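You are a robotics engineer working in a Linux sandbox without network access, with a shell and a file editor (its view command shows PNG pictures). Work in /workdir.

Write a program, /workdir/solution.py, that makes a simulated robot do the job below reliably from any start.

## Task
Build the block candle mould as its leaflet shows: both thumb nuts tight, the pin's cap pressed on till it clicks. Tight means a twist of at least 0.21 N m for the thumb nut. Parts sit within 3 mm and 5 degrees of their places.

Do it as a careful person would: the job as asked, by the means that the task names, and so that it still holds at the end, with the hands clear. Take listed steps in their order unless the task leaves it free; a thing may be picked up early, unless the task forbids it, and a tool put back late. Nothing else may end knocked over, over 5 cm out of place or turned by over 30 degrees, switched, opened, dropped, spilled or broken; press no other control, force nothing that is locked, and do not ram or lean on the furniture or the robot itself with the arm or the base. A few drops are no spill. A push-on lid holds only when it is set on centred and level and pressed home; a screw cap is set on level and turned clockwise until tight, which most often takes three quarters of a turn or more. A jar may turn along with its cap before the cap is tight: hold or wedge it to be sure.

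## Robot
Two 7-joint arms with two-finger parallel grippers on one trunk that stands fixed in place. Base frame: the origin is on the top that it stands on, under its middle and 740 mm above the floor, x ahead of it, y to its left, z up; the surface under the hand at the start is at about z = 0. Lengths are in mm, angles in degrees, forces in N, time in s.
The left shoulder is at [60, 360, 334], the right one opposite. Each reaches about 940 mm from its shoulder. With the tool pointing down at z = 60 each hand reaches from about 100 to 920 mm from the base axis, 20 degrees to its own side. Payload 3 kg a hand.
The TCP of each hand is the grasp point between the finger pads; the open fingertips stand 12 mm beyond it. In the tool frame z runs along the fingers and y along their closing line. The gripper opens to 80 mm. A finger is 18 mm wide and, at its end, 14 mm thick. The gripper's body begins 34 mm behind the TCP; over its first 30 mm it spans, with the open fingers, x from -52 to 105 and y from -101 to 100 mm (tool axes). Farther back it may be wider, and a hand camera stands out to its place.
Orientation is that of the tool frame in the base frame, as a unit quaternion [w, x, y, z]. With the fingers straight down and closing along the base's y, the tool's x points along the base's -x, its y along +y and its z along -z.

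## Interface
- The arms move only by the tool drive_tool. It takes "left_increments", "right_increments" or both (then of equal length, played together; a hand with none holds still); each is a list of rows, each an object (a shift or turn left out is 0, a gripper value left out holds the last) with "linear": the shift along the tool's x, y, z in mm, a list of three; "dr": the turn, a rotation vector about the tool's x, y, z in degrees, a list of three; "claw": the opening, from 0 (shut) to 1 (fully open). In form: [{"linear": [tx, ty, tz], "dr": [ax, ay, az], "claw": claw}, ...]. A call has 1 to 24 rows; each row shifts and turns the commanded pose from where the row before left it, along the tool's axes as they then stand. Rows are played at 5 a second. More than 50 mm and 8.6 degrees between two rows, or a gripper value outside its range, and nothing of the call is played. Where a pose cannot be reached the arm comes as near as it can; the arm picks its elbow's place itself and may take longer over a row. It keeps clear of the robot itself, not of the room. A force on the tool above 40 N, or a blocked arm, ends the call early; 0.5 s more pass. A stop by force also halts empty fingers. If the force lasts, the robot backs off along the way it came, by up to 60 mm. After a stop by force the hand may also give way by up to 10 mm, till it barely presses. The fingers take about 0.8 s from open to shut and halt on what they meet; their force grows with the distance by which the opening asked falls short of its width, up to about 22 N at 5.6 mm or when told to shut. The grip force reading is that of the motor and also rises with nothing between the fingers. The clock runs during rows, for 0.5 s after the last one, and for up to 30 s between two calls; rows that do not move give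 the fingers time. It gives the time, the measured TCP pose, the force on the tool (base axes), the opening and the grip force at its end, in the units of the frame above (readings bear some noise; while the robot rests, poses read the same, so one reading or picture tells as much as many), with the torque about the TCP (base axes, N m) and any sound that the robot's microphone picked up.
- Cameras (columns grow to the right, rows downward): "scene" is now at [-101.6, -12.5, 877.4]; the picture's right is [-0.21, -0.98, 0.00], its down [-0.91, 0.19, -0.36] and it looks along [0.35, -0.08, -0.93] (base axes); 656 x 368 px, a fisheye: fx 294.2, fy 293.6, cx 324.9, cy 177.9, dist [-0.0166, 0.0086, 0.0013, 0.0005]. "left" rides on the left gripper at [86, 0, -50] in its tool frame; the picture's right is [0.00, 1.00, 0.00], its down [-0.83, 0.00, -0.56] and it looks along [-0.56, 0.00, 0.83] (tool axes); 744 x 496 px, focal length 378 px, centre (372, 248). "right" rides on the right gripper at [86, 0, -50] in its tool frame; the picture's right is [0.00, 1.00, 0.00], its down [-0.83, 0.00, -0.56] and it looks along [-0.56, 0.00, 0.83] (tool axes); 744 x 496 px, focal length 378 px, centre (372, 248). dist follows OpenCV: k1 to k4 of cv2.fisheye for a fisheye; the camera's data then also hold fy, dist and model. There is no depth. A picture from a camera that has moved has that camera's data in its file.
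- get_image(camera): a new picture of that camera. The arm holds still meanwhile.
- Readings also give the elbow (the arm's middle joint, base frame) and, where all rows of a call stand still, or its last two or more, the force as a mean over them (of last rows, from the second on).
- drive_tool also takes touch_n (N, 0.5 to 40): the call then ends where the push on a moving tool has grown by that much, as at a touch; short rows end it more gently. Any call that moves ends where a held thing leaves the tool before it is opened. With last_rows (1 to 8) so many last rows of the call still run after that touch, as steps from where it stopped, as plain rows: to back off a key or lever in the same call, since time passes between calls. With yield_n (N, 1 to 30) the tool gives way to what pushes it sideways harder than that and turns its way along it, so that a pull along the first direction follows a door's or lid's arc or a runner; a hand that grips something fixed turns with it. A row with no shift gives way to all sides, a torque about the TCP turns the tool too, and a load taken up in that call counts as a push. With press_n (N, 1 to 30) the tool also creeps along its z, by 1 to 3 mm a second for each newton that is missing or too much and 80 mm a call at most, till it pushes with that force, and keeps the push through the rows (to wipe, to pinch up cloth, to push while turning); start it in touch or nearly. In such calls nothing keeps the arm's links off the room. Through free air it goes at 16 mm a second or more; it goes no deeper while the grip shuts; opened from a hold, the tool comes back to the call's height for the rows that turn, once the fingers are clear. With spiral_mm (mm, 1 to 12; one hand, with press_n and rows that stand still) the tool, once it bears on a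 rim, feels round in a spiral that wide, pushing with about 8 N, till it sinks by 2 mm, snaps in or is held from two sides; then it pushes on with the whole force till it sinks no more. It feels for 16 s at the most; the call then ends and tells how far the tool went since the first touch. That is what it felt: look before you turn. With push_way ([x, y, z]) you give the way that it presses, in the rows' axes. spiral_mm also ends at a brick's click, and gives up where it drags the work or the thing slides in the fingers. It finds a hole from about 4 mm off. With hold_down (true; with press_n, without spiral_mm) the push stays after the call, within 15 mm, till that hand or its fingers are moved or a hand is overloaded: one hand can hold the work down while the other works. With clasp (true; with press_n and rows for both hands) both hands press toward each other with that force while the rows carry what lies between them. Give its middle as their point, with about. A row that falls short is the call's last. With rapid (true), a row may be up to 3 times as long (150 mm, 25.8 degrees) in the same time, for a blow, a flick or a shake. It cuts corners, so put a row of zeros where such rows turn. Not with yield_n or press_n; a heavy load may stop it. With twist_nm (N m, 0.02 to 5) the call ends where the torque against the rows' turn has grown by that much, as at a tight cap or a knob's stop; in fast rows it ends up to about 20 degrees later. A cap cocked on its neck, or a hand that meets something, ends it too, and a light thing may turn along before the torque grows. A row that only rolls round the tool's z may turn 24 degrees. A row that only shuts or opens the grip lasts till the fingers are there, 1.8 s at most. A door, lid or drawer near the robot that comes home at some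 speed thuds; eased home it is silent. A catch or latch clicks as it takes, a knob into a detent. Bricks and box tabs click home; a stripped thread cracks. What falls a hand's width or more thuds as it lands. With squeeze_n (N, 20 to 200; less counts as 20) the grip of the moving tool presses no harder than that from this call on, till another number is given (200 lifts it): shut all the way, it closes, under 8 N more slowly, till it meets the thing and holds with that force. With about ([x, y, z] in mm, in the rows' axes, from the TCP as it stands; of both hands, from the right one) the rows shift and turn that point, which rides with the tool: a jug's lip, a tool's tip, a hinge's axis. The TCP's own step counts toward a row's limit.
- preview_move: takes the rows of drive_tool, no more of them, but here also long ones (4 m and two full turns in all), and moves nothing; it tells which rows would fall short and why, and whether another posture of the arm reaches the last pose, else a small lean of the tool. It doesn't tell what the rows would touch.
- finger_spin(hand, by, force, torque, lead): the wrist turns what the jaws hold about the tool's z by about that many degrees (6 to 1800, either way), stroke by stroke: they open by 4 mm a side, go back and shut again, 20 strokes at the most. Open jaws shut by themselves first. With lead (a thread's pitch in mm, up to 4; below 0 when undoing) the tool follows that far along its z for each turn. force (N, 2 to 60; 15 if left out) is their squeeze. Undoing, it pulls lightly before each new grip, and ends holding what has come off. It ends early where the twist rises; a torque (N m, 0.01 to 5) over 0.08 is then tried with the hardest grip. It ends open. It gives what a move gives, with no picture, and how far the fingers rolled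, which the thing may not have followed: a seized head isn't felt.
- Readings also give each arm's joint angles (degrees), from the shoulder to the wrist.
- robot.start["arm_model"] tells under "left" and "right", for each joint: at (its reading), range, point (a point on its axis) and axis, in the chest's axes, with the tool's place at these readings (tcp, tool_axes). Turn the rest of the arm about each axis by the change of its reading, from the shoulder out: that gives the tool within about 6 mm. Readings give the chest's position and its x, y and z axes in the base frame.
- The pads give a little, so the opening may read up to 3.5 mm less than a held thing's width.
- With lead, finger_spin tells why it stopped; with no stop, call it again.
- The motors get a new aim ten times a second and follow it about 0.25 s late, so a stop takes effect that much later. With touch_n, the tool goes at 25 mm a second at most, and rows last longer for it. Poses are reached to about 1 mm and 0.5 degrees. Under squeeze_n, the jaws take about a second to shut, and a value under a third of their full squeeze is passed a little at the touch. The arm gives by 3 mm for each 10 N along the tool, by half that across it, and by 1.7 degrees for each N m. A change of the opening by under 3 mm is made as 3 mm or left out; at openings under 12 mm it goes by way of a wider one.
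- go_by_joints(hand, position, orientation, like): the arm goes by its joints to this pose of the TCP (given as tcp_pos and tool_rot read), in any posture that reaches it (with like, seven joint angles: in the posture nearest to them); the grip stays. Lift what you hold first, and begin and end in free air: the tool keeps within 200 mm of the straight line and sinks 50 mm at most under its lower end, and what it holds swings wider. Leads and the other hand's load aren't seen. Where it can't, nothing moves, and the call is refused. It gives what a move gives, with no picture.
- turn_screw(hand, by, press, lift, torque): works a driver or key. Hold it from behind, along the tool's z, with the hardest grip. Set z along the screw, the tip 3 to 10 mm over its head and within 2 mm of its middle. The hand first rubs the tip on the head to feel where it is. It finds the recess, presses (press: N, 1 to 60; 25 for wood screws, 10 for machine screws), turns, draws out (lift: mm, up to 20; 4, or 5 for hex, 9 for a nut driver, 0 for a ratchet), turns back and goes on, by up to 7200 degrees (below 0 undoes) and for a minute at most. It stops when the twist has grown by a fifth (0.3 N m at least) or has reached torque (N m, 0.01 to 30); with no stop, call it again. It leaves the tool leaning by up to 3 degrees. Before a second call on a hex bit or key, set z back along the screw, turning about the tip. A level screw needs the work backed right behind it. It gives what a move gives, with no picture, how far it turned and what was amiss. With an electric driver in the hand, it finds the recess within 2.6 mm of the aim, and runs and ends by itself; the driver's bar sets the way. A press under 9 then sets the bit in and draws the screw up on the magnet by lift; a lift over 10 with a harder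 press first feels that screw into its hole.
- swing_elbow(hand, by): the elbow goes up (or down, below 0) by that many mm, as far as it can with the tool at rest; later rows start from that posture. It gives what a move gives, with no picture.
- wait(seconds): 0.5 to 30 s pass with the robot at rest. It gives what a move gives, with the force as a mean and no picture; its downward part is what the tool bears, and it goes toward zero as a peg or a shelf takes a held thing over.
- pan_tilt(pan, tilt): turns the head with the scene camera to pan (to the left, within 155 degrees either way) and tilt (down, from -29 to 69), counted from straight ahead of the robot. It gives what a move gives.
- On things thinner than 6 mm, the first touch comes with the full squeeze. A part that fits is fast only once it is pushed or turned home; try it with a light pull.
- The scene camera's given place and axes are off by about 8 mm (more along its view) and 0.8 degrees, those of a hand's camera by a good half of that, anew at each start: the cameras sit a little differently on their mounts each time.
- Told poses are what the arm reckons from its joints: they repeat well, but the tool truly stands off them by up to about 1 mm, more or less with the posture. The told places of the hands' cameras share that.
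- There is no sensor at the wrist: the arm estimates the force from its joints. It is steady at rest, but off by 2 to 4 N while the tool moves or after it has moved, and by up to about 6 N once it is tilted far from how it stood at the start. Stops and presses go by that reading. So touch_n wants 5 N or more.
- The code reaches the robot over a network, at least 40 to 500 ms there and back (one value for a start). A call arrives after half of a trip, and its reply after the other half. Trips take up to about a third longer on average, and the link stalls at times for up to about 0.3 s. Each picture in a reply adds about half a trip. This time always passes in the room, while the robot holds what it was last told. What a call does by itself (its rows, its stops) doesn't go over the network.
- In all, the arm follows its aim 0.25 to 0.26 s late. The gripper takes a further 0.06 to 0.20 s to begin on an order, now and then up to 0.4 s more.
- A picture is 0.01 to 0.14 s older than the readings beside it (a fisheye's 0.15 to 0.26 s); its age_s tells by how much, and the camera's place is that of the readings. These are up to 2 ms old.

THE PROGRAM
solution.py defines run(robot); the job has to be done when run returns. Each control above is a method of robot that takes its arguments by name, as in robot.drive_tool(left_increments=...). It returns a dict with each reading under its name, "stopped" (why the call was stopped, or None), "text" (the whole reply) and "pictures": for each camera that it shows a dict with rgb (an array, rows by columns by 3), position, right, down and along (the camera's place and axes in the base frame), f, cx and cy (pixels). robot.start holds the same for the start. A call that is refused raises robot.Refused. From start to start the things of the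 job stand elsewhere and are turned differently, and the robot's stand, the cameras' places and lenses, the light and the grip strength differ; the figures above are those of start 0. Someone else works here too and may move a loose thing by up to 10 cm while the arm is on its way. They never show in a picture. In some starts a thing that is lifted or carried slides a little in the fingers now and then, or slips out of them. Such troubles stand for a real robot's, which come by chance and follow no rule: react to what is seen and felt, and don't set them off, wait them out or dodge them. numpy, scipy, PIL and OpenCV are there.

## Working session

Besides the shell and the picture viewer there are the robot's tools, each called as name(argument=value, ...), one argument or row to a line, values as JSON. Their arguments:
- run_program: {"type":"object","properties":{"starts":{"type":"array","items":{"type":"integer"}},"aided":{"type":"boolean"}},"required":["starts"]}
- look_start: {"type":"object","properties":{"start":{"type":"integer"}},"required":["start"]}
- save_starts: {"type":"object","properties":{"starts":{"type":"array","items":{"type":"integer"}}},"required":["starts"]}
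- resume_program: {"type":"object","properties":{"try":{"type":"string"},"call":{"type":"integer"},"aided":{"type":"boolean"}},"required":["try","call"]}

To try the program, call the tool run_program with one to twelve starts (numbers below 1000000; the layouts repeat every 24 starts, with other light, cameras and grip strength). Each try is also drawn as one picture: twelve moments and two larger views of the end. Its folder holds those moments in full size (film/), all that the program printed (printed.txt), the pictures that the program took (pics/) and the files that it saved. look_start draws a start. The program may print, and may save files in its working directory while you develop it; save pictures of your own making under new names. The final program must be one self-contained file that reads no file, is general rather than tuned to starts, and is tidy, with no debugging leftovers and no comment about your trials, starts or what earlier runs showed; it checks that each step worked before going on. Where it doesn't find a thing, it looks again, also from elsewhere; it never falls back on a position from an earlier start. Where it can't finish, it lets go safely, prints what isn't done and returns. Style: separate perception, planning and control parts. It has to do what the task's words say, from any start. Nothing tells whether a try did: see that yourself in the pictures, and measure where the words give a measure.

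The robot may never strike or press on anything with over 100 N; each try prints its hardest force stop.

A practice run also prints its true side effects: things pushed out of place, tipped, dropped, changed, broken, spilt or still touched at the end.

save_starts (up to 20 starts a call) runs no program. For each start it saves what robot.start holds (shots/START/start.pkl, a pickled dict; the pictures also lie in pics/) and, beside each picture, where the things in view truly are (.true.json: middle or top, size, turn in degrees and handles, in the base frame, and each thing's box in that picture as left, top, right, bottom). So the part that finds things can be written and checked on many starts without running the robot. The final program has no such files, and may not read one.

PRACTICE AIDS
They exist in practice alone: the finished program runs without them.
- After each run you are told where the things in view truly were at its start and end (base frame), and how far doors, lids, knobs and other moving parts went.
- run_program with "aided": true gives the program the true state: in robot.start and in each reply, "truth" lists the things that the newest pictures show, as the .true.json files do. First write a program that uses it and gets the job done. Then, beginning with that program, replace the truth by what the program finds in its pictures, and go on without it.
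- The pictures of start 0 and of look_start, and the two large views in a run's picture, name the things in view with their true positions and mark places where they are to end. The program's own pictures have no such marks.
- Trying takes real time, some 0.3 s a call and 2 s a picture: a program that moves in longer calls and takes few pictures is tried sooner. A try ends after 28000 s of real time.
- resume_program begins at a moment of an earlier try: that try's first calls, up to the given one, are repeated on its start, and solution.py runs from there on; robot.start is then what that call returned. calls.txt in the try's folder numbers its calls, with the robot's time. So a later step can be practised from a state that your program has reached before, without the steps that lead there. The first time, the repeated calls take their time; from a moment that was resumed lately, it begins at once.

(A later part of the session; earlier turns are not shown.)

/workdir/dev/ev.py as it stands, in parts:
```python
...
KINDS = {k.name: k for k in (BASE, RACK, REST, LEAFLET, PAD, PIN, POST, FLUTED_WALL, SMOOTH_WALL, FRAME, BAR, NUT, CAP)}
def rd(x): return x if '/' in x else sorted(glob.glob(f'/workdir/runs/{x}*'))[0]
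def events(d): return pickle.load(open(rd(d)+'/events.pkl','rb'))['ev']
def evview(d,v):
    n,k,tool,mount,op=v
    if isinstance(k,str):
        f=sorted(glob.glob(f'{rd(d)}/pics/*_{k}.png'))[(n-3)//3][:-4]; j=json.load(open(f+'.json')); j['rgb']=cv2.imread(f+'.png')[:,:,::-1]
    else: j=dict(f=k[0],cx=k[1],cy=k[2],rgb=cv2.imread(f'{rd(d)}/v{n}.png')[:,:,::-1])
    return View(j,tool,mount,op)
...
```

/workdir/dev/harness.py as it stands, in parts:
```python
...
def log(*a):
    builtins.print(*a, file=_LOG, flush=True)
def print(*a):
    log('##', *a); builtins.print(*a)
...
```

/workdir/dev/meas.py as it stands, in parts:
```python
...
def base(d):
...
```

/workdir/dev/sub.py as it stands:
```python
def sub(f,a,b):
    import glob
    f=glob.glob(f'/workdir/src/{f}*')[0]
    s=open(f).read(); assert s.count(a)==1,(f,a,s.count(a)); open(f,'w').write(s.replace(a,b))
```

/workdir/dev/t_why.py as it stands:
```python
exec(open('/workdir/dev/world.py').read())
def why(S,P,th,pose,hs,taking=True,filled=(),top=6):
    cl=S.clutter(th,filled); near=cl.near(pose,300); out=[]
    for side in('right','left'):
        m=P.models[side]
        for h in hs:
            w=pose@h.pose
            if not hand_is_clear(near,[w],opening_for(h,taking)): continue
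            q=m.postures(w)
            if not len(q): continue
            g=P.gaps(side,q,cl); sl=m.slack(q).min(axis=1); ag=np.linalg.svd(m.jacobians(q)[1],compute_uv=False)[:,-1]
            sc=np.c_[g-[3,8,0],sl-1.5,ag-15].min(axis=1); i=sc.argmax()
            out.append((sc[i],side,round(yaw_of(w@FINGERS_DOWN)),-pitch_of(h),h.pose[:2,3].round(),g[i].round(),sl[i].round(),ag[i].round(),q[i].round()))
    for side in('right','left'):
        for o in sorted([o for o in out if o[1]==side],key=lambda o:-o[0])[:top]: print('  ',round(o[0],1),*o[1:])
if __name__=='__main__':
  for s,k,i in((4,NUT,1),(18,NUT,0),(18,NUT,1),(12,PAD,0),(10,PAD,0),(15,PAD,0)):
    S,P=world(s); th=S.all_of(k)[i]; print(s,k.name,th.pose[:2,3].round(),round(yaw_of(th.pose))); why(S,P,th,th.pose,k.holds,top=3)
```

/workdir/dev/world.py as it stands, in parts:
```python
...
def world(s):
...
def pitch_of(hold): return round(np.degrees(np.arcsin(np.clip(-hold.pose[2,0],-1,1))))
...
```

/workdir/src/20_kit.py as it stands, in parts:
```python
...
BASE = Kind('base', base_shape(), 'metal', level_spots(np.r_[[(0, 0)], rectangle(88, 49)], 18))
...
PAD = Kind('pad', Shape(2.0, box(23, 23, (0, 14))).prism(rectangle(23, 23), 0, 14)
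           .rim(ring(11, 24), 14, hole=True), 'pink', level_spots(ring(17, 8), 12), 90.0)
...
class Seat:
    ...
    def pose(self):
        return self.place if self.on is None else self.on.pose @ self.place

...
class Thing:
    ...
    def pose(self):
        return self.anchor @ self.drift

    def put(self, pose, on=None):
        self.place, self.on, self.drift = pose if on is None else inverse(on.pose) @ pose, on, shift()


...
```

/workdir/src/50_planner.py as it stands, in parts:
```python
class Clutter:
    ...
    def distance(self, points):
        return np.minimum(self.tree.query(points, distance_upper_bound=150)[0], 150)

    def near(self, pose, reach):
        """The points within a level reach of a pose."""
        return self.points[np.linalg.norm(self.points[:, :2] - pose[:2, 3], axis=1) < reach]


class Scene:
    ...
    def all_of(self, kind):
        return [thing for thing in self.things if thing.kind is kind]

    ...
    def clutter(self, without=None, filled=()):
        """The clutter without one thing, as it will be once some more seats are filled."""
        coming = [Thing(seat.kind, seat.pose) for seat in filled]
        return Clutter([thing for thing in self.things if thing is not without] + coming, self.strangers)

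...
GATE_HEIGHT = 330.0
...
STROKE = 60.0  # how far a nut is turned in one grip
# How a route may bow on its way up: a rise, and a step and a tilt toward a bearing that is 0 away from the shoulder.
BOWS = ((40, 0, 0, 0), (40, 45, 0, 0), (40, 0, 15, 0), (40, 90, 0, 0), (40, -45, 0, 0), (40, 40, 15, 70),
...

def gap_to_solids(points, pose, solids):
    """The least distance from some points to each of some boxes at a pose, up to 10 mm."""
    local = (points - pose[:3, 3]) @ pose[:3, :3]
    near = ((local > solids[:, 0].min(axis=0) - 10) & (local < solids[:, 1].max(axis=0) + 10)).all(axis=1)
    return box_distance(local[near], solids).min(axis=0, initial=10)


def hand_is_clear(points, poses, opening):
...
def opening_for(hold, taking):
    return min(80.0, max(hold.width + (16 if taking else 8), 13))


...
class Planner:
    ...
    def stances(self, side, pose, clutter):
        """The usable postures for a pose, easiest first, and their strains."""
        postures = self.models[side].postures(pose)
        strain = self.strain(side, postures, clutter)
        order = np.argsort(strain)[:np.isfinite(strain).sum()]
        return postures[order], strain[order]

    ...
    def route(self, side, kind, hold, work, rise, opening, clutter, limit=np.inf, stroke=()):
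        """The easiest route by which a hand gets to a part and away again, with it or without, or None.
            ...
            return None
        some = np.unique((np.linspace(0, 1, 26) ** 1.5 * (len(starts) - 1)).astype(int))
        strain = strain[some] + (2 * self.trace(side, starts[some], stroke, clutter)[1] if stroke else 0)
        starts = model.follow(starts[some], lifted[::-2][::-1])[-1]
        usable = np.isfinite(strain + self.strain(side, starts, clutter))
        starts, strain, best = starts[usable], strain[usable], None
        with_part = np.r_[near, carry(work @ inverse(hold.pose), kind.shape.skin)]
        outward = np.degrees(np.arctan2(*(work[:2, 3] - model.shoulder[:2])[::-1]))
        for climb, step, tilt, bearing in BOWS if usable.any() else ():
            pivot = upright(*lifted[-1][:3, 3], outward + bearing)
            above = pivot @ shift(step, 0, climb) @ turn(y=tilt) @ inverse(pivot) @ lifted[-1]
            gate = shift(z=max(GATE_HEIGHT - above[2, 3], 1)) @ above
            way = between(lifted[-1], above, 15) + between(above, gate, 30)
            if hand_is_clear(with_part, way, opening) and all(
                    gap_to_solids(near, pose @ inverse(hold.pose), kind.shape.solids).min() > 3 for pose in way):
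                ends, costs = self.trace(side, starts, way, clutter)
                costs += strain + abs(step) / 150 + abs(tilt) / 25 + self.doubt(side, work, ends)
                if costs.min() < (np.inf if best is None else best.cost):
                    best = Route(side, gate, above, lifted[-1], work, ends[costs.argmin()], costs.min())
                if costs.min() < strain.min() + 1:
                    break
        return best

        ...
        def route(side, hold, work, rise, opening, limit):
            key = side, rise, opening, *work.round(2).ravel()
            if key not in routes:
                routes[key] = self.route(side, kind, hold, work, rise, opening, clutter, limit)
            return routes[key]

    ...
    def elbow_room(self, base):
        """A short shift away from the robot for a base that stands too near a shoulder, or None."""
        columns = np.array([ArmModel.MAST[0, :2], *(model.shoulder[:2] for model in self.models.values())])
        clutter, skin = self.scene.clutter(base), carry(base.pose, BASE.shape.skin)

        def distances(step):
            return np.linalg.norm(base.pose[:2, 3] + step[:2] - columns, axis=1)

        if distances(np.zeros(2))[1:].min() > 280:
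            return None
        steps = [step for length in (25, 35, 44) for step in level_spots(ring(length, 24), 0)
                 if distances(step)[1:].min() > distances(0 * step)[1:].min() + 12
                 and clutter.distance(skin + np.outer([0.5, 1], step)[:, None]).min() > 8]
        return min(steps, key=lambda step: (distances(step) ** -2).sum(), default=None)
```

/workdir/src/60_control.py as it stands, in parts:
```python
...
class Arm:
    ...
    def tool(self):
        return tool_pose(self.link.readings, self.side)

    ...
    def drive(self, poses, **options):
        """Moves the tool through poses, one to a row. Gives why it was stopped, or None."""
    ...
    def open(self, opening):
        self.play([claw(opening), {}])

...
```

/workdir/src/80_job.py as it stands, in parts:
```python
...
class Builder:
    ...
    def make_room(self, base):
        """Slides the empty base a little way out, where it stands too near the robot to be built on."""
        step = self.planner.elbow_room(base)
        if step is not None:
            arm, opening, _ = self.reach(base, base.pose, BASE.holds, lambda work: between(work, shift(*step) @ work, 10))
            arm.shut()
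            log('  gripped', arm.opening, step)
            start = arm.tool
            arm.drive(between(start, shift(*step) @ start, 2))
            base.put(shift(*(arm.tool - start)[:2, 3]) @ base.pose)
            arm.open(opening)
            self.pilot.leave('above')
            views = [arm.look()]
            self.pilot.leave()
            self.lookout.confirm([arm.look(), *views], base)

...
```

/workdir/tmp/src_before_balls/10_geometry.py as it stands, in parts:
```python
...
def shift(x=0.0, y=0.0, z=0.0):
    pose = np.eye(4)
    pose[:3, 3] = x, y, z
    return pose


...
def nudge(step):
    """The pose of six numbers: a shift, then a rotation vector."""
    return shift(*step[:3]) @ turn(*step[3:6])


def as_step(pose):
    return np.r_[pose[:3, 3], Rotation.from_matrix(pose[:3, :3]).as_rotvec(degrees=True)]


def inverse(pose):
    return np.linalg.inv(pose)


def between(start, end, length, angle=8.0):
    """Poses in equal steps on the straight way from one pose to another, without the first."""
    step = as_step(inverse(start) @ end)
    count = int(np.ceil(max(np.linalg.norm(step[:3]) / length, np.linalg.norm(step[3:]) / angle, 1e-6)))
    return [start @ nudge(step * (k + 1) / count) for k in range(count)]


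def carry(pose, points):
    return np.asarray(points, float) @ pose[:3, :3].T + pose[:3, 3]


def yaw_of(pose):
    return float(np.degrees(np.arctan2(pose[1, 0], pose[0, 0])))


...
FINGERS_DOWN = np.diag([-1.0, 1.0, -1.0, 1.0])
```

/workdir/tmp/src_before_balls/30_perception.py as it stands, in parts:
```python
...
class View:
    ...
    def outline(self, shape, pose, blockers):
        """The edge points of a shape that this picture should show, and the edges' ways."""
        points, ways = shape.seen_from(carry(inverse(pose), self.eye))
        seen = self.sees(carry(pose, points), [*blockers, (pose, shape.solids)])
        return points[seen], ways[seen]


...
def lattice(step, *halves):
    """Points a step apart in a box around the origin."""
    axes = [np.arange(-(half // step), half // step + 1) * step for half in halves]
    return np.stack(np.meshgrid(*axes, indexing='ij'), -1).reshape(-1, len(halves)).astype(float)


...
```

```bash
cd /workdir; cut -c1-230 runs/036_start44/log.txt
```

```text
ACCESS right 40 0.3
32 50s drive r 2  p [ 454.3 -453.   294.1] z [-0.8   0.19] F [-0.1  0.4 -0.8] M [0.   0.01 0.02] w 57.9   
33 52s go_by r 0  p [ 314.6 -450.2  330.2] z [-0.12  0.63] F [-0.1  0.7 -2.2] M [ 0.02 -0.02 -0.05] w 57.9 [-36 -31  -2 150  24  93  36]  
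34 52s drive r 1  p [ 314.8 -450.3  330.1] z [-0.13  0.63] F [ 0.   0.5 -2.4] M [ 0.04  0.01 -0.05] w 57.9   
35 preview_move every row is in reach
36 image right
   track 0 base [36] d [ 0.37 -0.13 -0.14 -0.   -0.   -0.03] z -0.1 sup 0.94 478
37 58s drive r 21  p [ 314.8 -450.3   99.7] z [-0.13  0.63] F [-1.7  0.8 -0.9] M [ 0.01 -0.15 -0.05] w 57.9 [-32   1  -1 160  34  55  16]  
38 image right
   track 1 base [36, 38] d [ 0.55  0.11 -0.06  0.04 -0.02 -0.03] z -0.1 sup 0.95 896
39 61s drive r 5  p [ 315.  -451.1   59.6] z [-0.13  0.63] F [-1.5  0.5 -1. ] M [-0.01 -0.11 -0.14] w 57.9   
40 image right
   track 2 base [36, 38, 40] d [ 0.44  0.01 -0.01  0.01 -0.02 -0.03] z -0.0 sup 0.92 1256
41 64s drive r 9 {'touch_n': 9} p [ 315.6 -450.3   30. ] z [-0.13  0.63] F [-1.2  0.6 -0.9] M [-0.01  0.03 -0.05] w 57.9 [-32  16   0 156  41  46   8]  
42 66s drive r 2  p [ 315.2 -450.3   29.9] z [-0.12  0.63] F [-1.1  0.3 -0.1] M [ 0.06 -0.57 -0.18] w 53.1   
  gripped 53.1 [ 42.5  -11.39   0.  ]
43 72s drive r 23  p [ 351.  -458.3   29.4] z [-0.14  0.63] F [-21.5   3.6   4.3] M [-0.09 -0.01  0.64] w 53.1 [-31  19   0 150  39  48  11]  
44 74s drive r 2  p [ 351.2 -458.4   29.4] z [-0.14  0.63] F [-1.3  1.6 -2.3] M [-0.08 -0.09 -0.04] w 59.0   
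45 76s drive r 7  p [ 357.3 -460.6   59.8] z [-0.12  0.63] F [-1.   0.4 -2.5] M [ 0.13  0.04 -0.15] w 59.0 [-30  14   0 151  38  51  14]  
46 78s drive r 3  p [ 351.3 -458.7   59.4] z [-0.14  0.63] F [-0.9  0.5 -0.8] M [ 0.01 -0.04 -0.12] w 59.0   
47 80s drive r 6  p [ 314.4 -450.3   99.1] z [-0.13  0.63] F [-0.1  1.6 -1. ] M [-0.06 -0.09 -0.01] w 59.0   
48 image right
49 83s drive r 13  p [ 314.5 -449.9  330. ] z [-0.13  0.63] F [-0.5  1.5 -1. ] M [-0.04 -0.1   0.01] w 59.0 [-33 -32  -5 150  23  93  37]  
50 image right
   track 3 base [50, 48] d [-0.67  2.23  0.08  0.08  0.02  2.36] z 0.1 sup 0.95 875
base [ 342.43 -419.15    0.07    0.09    0.01   13.77]
ACCESS right 40 0.3
51 86s drive r 2  p [ 314.5 -449.9  329.8] z [-0.13  0.63] F [-0.2  1.3 -0.9] M [-0.04 -0.08  0.03] w 59.0   
52 87s go_by r 0  p [ 351.9 -455.6  329.8] z [-0.15  0.62] F [-2.1  0.8 -1. ] M [ 0.01 -0.11 -0.22] w 59.0 [-31 -24  -4 144  24  91  36]  
53 88s drive r 1  p [ 351.6 -455.8  329.9] z [-0.15  0.62] F [-1.9  0.9 -0.8] M [-0.01 -0.11 -0.2 ] w 59.0   
54 preview_move every row is in reach
55 image right
   track 4 base [55] d [-1.    1.67 -0.13  0.   -0.    0.99] z -0.1 sup 0.45 478
   track 5 base [55] d [-0.82  2.24 -0.16 -0.   -0.01  2.5 ] z -0.2 sup 0.96 478
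  MOVED base [-0.82  2.24 -0.16 -0.   -0.01  2.5 ]
56 93s drive r 21  p [ 351.1 -456.    99.5] z [-0.15  0.63] F [-1.3  0.4 -0.1] M [-0.05 -0.15 -0.08] w 59.0 [-28   6  -3 153  33  57  18]  
57 image right
   track 6 base [55, 57] d [-0.03 -0.14 -0.08  0.07 -0.02 -0.08] z -0.1 sup 0.93 897
58 96s drive r 5  p [ 351.6 -456.6   60.2] z [-0.15  0.62] F [-0.5  0.5 -0.7] M [ 0.   -0.07  0.04] w 59.0   
59 image right
   track 7 base [55, 57, 59] d [ 0.07 -0.25  0.05  0.04 -0.05 -0.09] z 0.0 sup 0.94 1257
60 99s drive r 9 {'touch_n': 9} p [ 351.6 -455.6   29.2] z [-0.15  0.62] F [-1.   1.1 -2.1] M [-0.04 -0.12 -0.08] w 59.0 [-28  19  -1 150  40  48  10]  
61 101s drive r 2  p [ 351.3 -455.8   29.3] z [-0.16  0.62] F [-1.7  1.  -1.8] M [ 0.    0.15 -0.07] w 53.1   
  gripped 53.1 [35.  5.  0.]
62 105s drive r 18  p [ 380.7 -450.9   27.3] z [-0.18  0.62] F [-18.3  -4.   -0.4] M [-0.14  0.6   0.8 ] w 53.3 [-26  22   0 145  39  50  13]  
63 107s drive r 2  p [ 380.6 -450.8   27.3] z [-0.18  0.62] F [-0.4  1.5 -2. ] M [-0.01 -0.01  0.06] w 56.6   
64 109s drive r 7  p [ 386.2 -450.9   60.9] z [-0.16  0.62] F [-1.2  1.6 -2.6] M [ 0.   -0.05 -0.12] w 56.6 [-26  16  -1 147  38  53  16]  
65 110s drive r 2  p [ 381.3 -450.9   59.5] z [-0.17  0.62] F [-1.   1.4 -1.9] M [-0.03 -0.19 -0.05] w 56.6   
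66 112s drive r 6  p [ 351.5 -455.4   99.1] z [-0.16  0.62] F [ 0.1  1.2 -3.6] M [ 0.13  0.04 -0.02] w 56.6   
67 image right
68 116s drive r 13  p [ 351.8 -457.6  330. ] z [-0.15  0.63] F [-1.8  1.3 -0.9] M [ 0.03 -0.11 -0.05] w 56.6 [-29 -24  -6 144  24  91  37]  
69 image right
   track 8 base [69, 67] d [-1.1   0.76 -0.09  0.07 -0.01  2.78] z -0.1 sup 0.94 893
base [ 370.56 -414.01   -0.05    0.11   -0.05   16.6 ]
70 118s go_by r 0  p [ 226.8 -669.9  500.9] z [-0.05  0.01] F [-1.3  1.  -1.2] M [-0.22 -0.14  0.04] w 56.6 [-19 -42 -27 126 -20  95 -13]  
## FINISHED
cpu 6.375636314
```

View /workdir/runs/036_start44/film.png

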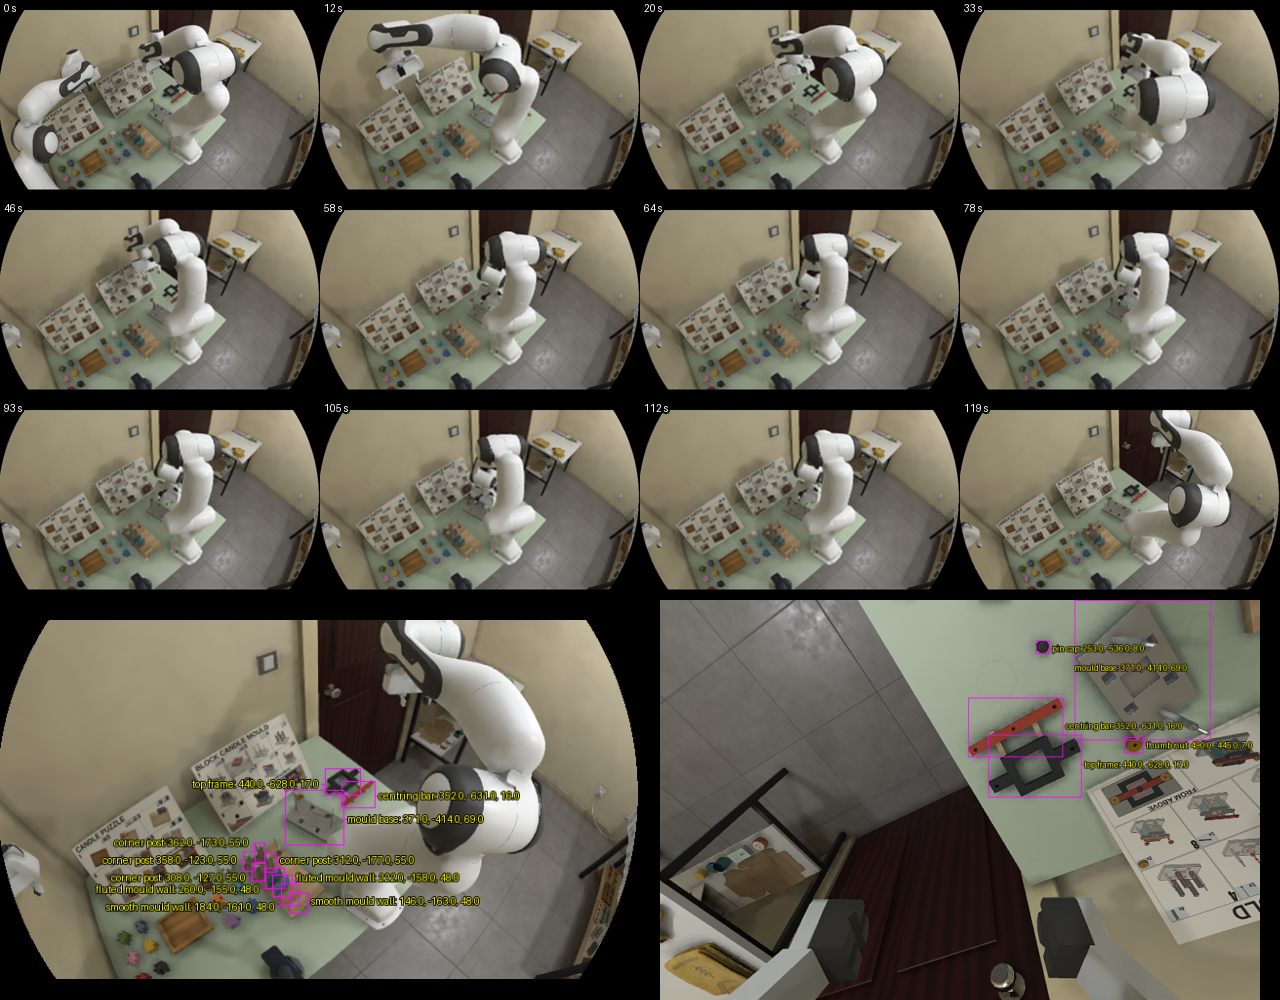

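```bash
cd /workdir; export OMP_NUM_THREADS=1; cat > tmp/t.py <<'P'
exec(open('/workdir/dev/t_why.py').read().split("if __name__")[0])
rng=np.random.default_rng(0); B=np.round(rng.uniform([60,60,-45,-50],[250,220,10,50],(300,4))).astype(int)
S,P=world(15); k=PAD; th=S.all_of(k)[0]; base=S.all_of(BASE)[0]; base.place=shift(*((80,0),(60,-45))[int(sys.argv[1])])@base.place; cl=S.clutter(th)
C=[('right',h,th.pose@h.pose,6,opening_for(h,True)) for h in k.holds if h.rough]
C=[c for c in C if hand_is_clear(cl.near(c[2],300),[c[2]],c[4]) and len(P.stances(c[0],c[2],cl)[0])]; print(len(C)); t=time.time()
for side,h,w,rise,op in C:
    good=[]
    for b in B[:80]:
        BOWS=(b,); r=P.route(side,k,h,w,rise,op,cl)
        if r: good.append((round(r.cost),b.tolist()))
    print(side,round(yaw_of(w@FINGERS_DOWN)),-pitch_of(h),h.pose[:2,3].round(),len(good),sorted(good)[:4],flush=True)
P
(timeout 400 python3 tmp/t.py 0 > tmp/p1.txt 2>&1 &) ; timeout 400 python3 tmp/t.py 1 > tmp/p2.txt 2>&1; sleep 15; cat tmp/p1.txt tmp/p2.txt | cut -c1-170
```

```text
7
right 170 -12 [25. -4.] 0 []
right 110 -18 [  8. -21.] 0 []
right 110 -24 [  8. -22.] 0 []
right 160 -18 [18. -6.] 0 []
right 160 -18 [21. -8.] 0 []
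right 160 -24 [18. -7.] 0 []
right 160 -24 [22. -8.] 0 []
3
right 170 -12 [25. -4.] 0 []
right 110 -18 [  8. -21.] 0 []
right 110 -24 [  8. -22.] 0 []
```

```bash
cd /workdir; export OMP_NUM_THREADS=1; sed -i 's/^rng=/GATE_HEIGHT=190; rng=/; s/\[250,220,10,50\]/[170,220,10,50]/; s/((80,0),(60,-45))/((80,0),(44,0))/' tmp/t.py
(timeout 400 python3 tmp/t.py 0 > tmp/p1.txt 2>&1 &) ; timeout 400 python3 tmp/t.py 1 > tmp/p2.txt 2>&1; sleep 60; cat tmp/p1.txt tmp/p2.txt | cut -c1-170
```

```text
7
right 170 -12 [25. -4.] 4 [(15, [157, 142, -26, 49]), (17, [110, 187, -32, -45]), (18, [156, 69, -27, -35]), (19, [140, 105, -35, 36])]
right 110 -18 [  8. -21.] 15 [(13, [93, 168, -34, 44]), (13, [116, 186, -40, 8]), (13, [122, 153, -34, 3]), (13, [159, 153, -43, 21])]
right 110 -24 [  8. -22.] 10 [(13, [116, 186, -40, 8]), (13, [159, 153, -43, 21]), (14, [115, 179, -35, -11]), (14, [122, 153, -34, 3])]
right 160 -18 [18. -6.] 8 [(14, [149, 150, -29, -9]), (14, [155, 147, -29, -8]), (15, [110, 187, -32, -45]), (15, [115, 179, -35, -11])]
right 160 -18 [21. -8.] 8 [(9, [115, 179, -35, -11]), (9, [170, 116, -36, -11]), (12, [110, 187, -32, -45]), (12, [149, 150, -29, -9])]
right 160 -24 [18. -7.] 3 [(15, [170, 116, -36, -11]), (16, [115, 179, -35, -11]), (16, [130, 103, -43, -48])]
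right 160 -24 [22. -8.] 2 [(13, [115, 179, -35, -11]), (13, [170, 116, -36, -11])]
2
right 110 -18 [  8. -21.] 7 [(15, [145, 109, -30, 36]), (15, [157, 142, -26, 49]), (15, [170, 116, -36, -11]), (16, [130, 103, -43, -48])]
right 110 -24 [  8. -22.] 3 [(14, [170, 116, -36, -11]), (15, [140, 105, -35, 36]), (15, [155, 100, -37, 17])]
```

```bash
cd /workdir; export OMP_NUM_THREADS=1; python3 - <<'P'
exec(open('dev/sub.py').read())
s=open('src/50_planner.py').read()
a=s.index("# How a route may bow"); b=s.index("def gap_to_solids")
s=s[:a]+'''# How a route may bow on its way up: a climb with a step and a tilt toward a bearing, which is 0 away from the
# shoulder, and then the height of its gate.
BOWS = [(40, *bow, GATE_HEIGHT) for bow in ((0, 0, 0), (45, 0, 0), (0, 15, 0), (90, 0, 0), (-45, 0, 0),
                                            (40, 15, 70), (40, 15, -70), (-90, 0, 0), (0, -15, 0))]
BOWS += [(130, 100, 0, 0, GATE_HEIGHT), (170, 116, -36, -11, 190), (125, 160, -35, 0, 190)]


'''+s[b:]
a=s.index("        steps = [step for length in (25, 35, 44)")
s=s[:a]+'''        best, most = None, 0
        for step in lattice(10, 80, 80, 0):
            gap = clutter.distance(skin[::3] + np.outer(np.linspace(0.25, 1, 4), step)[:, None]).min(axis=1)
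            gain = min(distances(step)[1:].min(), 350) - distances(0 * step)[1:].min()
            merit = gain + min(distances(step)[0], 280) + min(gap[-1], 40) - np.linalg.norm(step) / 4
            if gain > 15 and gap[-1] > 12 and gap.min() > 8 and merit > most:
                best, most = step, merit
        return best
'''
open('src/50_planner.py','w').write(s)
sub('50',"for climb, step, tilt, bearing in BOWS","for climb, step, tilt, bearing, height in BOWS")
sub('50',"max(GATE_HEIGHT - above[2, 3], 1)","max(height - above[2, 3], 1)")
sub('50',"abs(tilt) / 25 + self.doubt","abs(tilt) / 25 + 2 * (height < GATE_HEIGHT) + self.doubt")
sub('80','''            arm.drive(between(start, shift(*step) @ start, 2))
            base.put(shift(*(arm.tool - start)[:2, 3]) @ base.pose)
''','''            arm.drive(between(start, shift(*step) @ start, 2))
            slid = np.r_[(arm.tool - start)[:2, 3], 0]
            base.put(shift(*slid) @ base.pose)
            arm.drive([shift(*slid - step) @ arm.tool])
''')
P
(timeout 560 python3 dev/t_plan.py 4 0 > tmp/p1.txt 2>&1 &) ; timeout 560 python3 dev/t_plan.py 15 20 > tmp/p2.txt 2>&1; sleep 45; cat tmp/p1.txt tmp/p2.txt
```

```text
15 slide [60.  0.  0.] r40(0) pa:r-24(24)>r30(4) pi:r(1) po:r(1) po:l12(3) po:r(1) po:r(1) fl:rd17(2) fl:rd17(2) sm:r12d17(3) sm:r-12d17(3) fr:r(1) ba:r(1) nu:r(0)+r0(0) nu:r12(2)+r12(1) ca:r(2)+r0(1) 39
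20 slide [80. 70.  0.] r40(0) pa:r30(4) pi:r12(1) po:r(1) po:l(2) po:r12(2) po:r(1) fl:r12d17(3) fl:r-25d17(3) sm:ld17(3) sm:l-12d17(5) fr:r(1) ba:r(1) nu:r(0)+r0(0) nu:r25(3)+l0(0) ca:r-12(2)+r0(1) 48
```

```bash
cd /workdir; sleep 30; cat tmp/p1.txt; tail -n 12 runs/034_start34/log.txt | cut -c1-200; grep -n "left the tool" -B6 -A6 runs/034_start46/log.txt | cut -c1-220 | head -50
```

```text
## , in fetch
    self.come_down(arm, move.fetch, thing)
    ~~~~~~~~~~~~~~^^^^^^^^^^^^^^^^^^^^^^^^
  File "solution.py", line 1812, in come_down
    self.lookout.confirm(views, thing)
    ~~~~~~~~~~~~~~~~~~~~^^^^^^^^^^^^^^
  File "solution.py", line 1651, in confirm
    raise Trouble(f'the {thing.kind.name} is not seen where it should be')
<run_path>.Trouble: the post is not seen where it should be

cpu 135.806229861
211-   track 59 post [122, 124, 126] d [-0.24  0.05  0.04  0.23  0.09  0.04] z 4.1 sup 0.91 410
212-127 278s drive r 8 {'touch_n': 9} p [447.3 179.6  93.5] z [ 0. -0.] F [ 0.   0.  -0.5] M [-0.02 -0.01 -0.1 ] w 33.7 [ 53  38   2 100  -2  42  57]  
213-128 279s drive r 2  p [447.3 179.6  93.7] z [ 0. -0.] F [ 0.   0.  -0.4] M [-0.01 -0.04 -0.11] w 18.2   
214-  gripped 18.2
215-129 282s drive r 6  p [447.  179.9 117.9] z [ 0. -0.] F [-0.3 -0.5 -0.4] M [ 0.12  0.02 -0.31] w 18.2   
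216-130 284s drive r 5  p [448.3 178.6 158.3] z [-0.  0.] F [-1.5  1.  -0.5] M [ 0.03 -0.17 -0.38] w 18.2   
217:131 285s drive r 10  p [447.6 178.6 213. ] z [-0.  0.] F [-0.6  0.2  1.4] M [-0.06 -0.12 -0.29] w 0.0 [52 27  2 99 -1 54 56] stopped in row 3 (right hand): the held thing left the tool; the commanded pose is now the 
218:## Trouble: the right hand was stopped: stopped in row 3 (right hand): the held thing left the tool; the commanded pose is now the measured one.
219-## The post is no longer in the fingers.
220-132 288s drive r 7  p [448.  178.9 329.9] z [-0.  0.] F [ 0.6 -0.2  0.3] M [-0.13 -0.03 -0.36] w 0.0 [52 21  3 91 -1 69 56]  
221-133 290s go_by r 0  p [ 390.9 -430.3  509.3] z [-0.56  0.  ] F [-0.7 -0.5 -0.2] M [ 0.01 -0.16 -0.3 ] w 0.0 [ -5 -16  -3 108  -6 122  -9]  
222-134 292s drive r 1  p [ 391.  -430.2  509.3] z [-0.56  0.  ] F [-0.7 -0.5 -0.2] M [ 0.01 -0.16 -0.29] w 0.0   
223-135 image right
224-136 295s go_by r 0  p [390.6 -59.7 509.2] z [-0.56 -0.  ] F [-0.5 -2.1 -0.7] M [ 0.18 -0.08 -0.29] w 0.0 [ 12  -2  20  94  20 116  36]  
```

```bash
cd /workdir; export OMP_NUM_THREADS=1; cat tmp/p1.txt; cat > tmp/t.py <<'P'
exec(open('/workdir/dev/ev.py').read())
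d='034_start32'; E=events(d)
import re
L=open(rd(d)+'/log.txt').read().splitlines()
for i,l in enumerate(L):
    if l.startswith('calibrated'):
        ids=[int(x.split()[1]) for x in L[max(0,i-45):i] if x.startswith('   track')]
        es=[E[k] for k in ids if len(E[k]['views'])==1 and E[k]['slack'][0]==7 and E[k]['support']>0.6]; print(l,len(es))
        views=[evview(d,e['views'][0]) for e in es]; poses=[e['pose'] for e in es]; shape=KINDS[es[0]['name']].shape; blockers=es[0]['blockers']
        marks=[v.outline(shape,p,blockers)[0][::5] for v,p in zip(views,poses)]; seen=[v.pixels(carry(p,m)) for v,p,m in zip(views,poses,marks)]
        def misses(steps):
            mount,pose,rows=views[0].mount@nudge(steps[:6]),poses[0]@nudge(steps[6:]),[]
            for view,points,pixels in zip(views,marks,seen):
                local=carry(inverse(view.tool@mount)@pose,points); rows.append((local[:,:2]/local[:,2:]*view.focal+view.centre-pixels).ravel())
            return np.concatenate([*rows,steps[:6]/[5,5,5,.5,.5,.5]])
        a=least_squares(misses,np.zeros(12)).x; b=least_squares(misses,a,loss='soft_l1',f_scale=0.5).x; c=least_squares(misses,np.zeros(12),loss='soft_l1',f_scale=0.5).x
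        for x in (a,b,c): print(x,np.sqrt(np.mean(misses(x)**2)))
        print([round(e['support'],2) for e in es],[as_step(inverse(poses[0])@p).round(1).tolist() for p in poses])
P
python3 tmp/t.py
```

```text
 4 slide [30.  0.  0.] r40(0) early nut:NONE pa:r(7)>r30(3) pi:r12(2) po:l(3) po:r12(8) po:r(1) po:r(1) fl:r12d17(4) fl:l-12d17(4) sm:l-12d17(5) sm:r38d17(5) fr:r(1) ba:r(3) nu:r12(2)+r12(1) nu:NONE+r12(1) ca:r12(2)+r20(0) 225
 0 slide [80. 50.  0.] NONE pa:r(8)>r30(4) pi:r(1) po:l(2) po:r(2) po:r(1) po:r(1) fl:rd17(1) fl:rd17(3) sm:r12d17(3) sm:rd17(1) fr:r(1) ba:l(2) nu:r-12(2)+l0(0) nu:r25(4)+r0(1) ca:r(1)+r0(1) 62
calibrated right 9 0.15 [ 1.57 -0.46  3.09  0.59  0.31 -0.37] 9
[ 1.6  -0.49  3.12  0.59  0.3  -0.35 -0.71  6.11 -3.04  0.54  0.32  0.38] 0.14967205941884892
[ 1.57 -0.46  3.09  0.59  0.31 -0.37 -0.72  6.11 -3.02  0.54  0.32  0.39] 0.14983008035034254
[ 1.57 -0.46  3.09  0.59  0.31 -0.37 -0.72  6.11 -3.02  0.54  0.32  0.39] 0.1498301209186478
[np.float64(0.96), np.float64(0.87), np.float64(0.96), np.float64(0.98), np.float64(0.98), np.float64(0.97), np.float64(0.88), np.float64(0.97), np.float64(1.0)] [[0.0, 0.0, 0.0, 0.0, 0.0, -0.0], [-1.0, 1.0, 1.3, -0.1, -0.1, -0.1], [3.7, 3.8, 2.3, 0.6, -0.1, -0.0], [5.2, 4.8, 0.1, 0.6, -0.4, 0.0], [2.7, 10.9, 0.4, 1.2, 0.1, -0.0], [-6.2, 3.3, -0.0, 0.2, 0.9, 0.0], [-5.5, 4.4, 1.3, -0.2, 0.9, -0.1], [-5.9, 8.5, 0.5, 0.7, 0.6, 0.0], [0.9, -0.4, -1.4, 0.0, 0.3, 0.2]]
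calibrated left 9 0.54 [-4.25  1.04  6.2  -0.47 -0.02 -1.99] 9
[-3.75  1.24  6.06 -0.44 -0.09 -1.32  5.97  0.22 -6.28 -0.04 -0.31  1.34] 0.5288597404229922
[-4.25  1.05  6.2  -0.47 -0.02 -1.99  6.04  0.17 -6.34 -0.05 -0.34  2.02] 0.5389281703986719
[-4.25  1.04  6.2  -0.47 -0.02 -1.99  6.04  0.17 -6.34 -0.05 -0.34  2.02] 0.5389269591094661
[np.float64(0.98), np.float64(0.93), np.float64(0.96), np.float64(0.98), np.float64(0.98), np.float64(1.0), np.float64(0.9), np.float64(0.99), np.float64(0.98)] [[0.0, -0.0, 0.0, -0.0, -0.0, -0.0], [-2.4, -0.2, -2.7, 0.1, 0.2, 0.2], [3.6, -7.5, -2.8, -0.2, -0.1, 0.2], [3.6, -6.0, 0.1, -0.3, -0.1, 0.1], [10.4, -3.5, -0.6, -0.2, -0.4, 0.1], [4.2, 4.9, -0.5, 0.1, -0.2, -0.0], [3.0, 7.4, -2.3, 0.3, -0.3, 0.1], [9.6, 6.8, -0.3, 0.2, -0.4, 0.1], [2.2, 2.0, 1.4, -0.2, 0.1, -0.1]]
```

```bash
cd /workdir; ls; wc -l src/*.py
```

```text
dev
log.txt
pics
runs
shots
solution.py
src
start0
tmp
  133 src/10_geometry.py
  313 src/20_kit.py
  356 src/30_perception.py
  129 src/40_arm_model.py
  349 src/50_planner.py
  255 src/60_control.py
  183 src/70_lookout.py
  269 src/80_job.py
 1987 total
```

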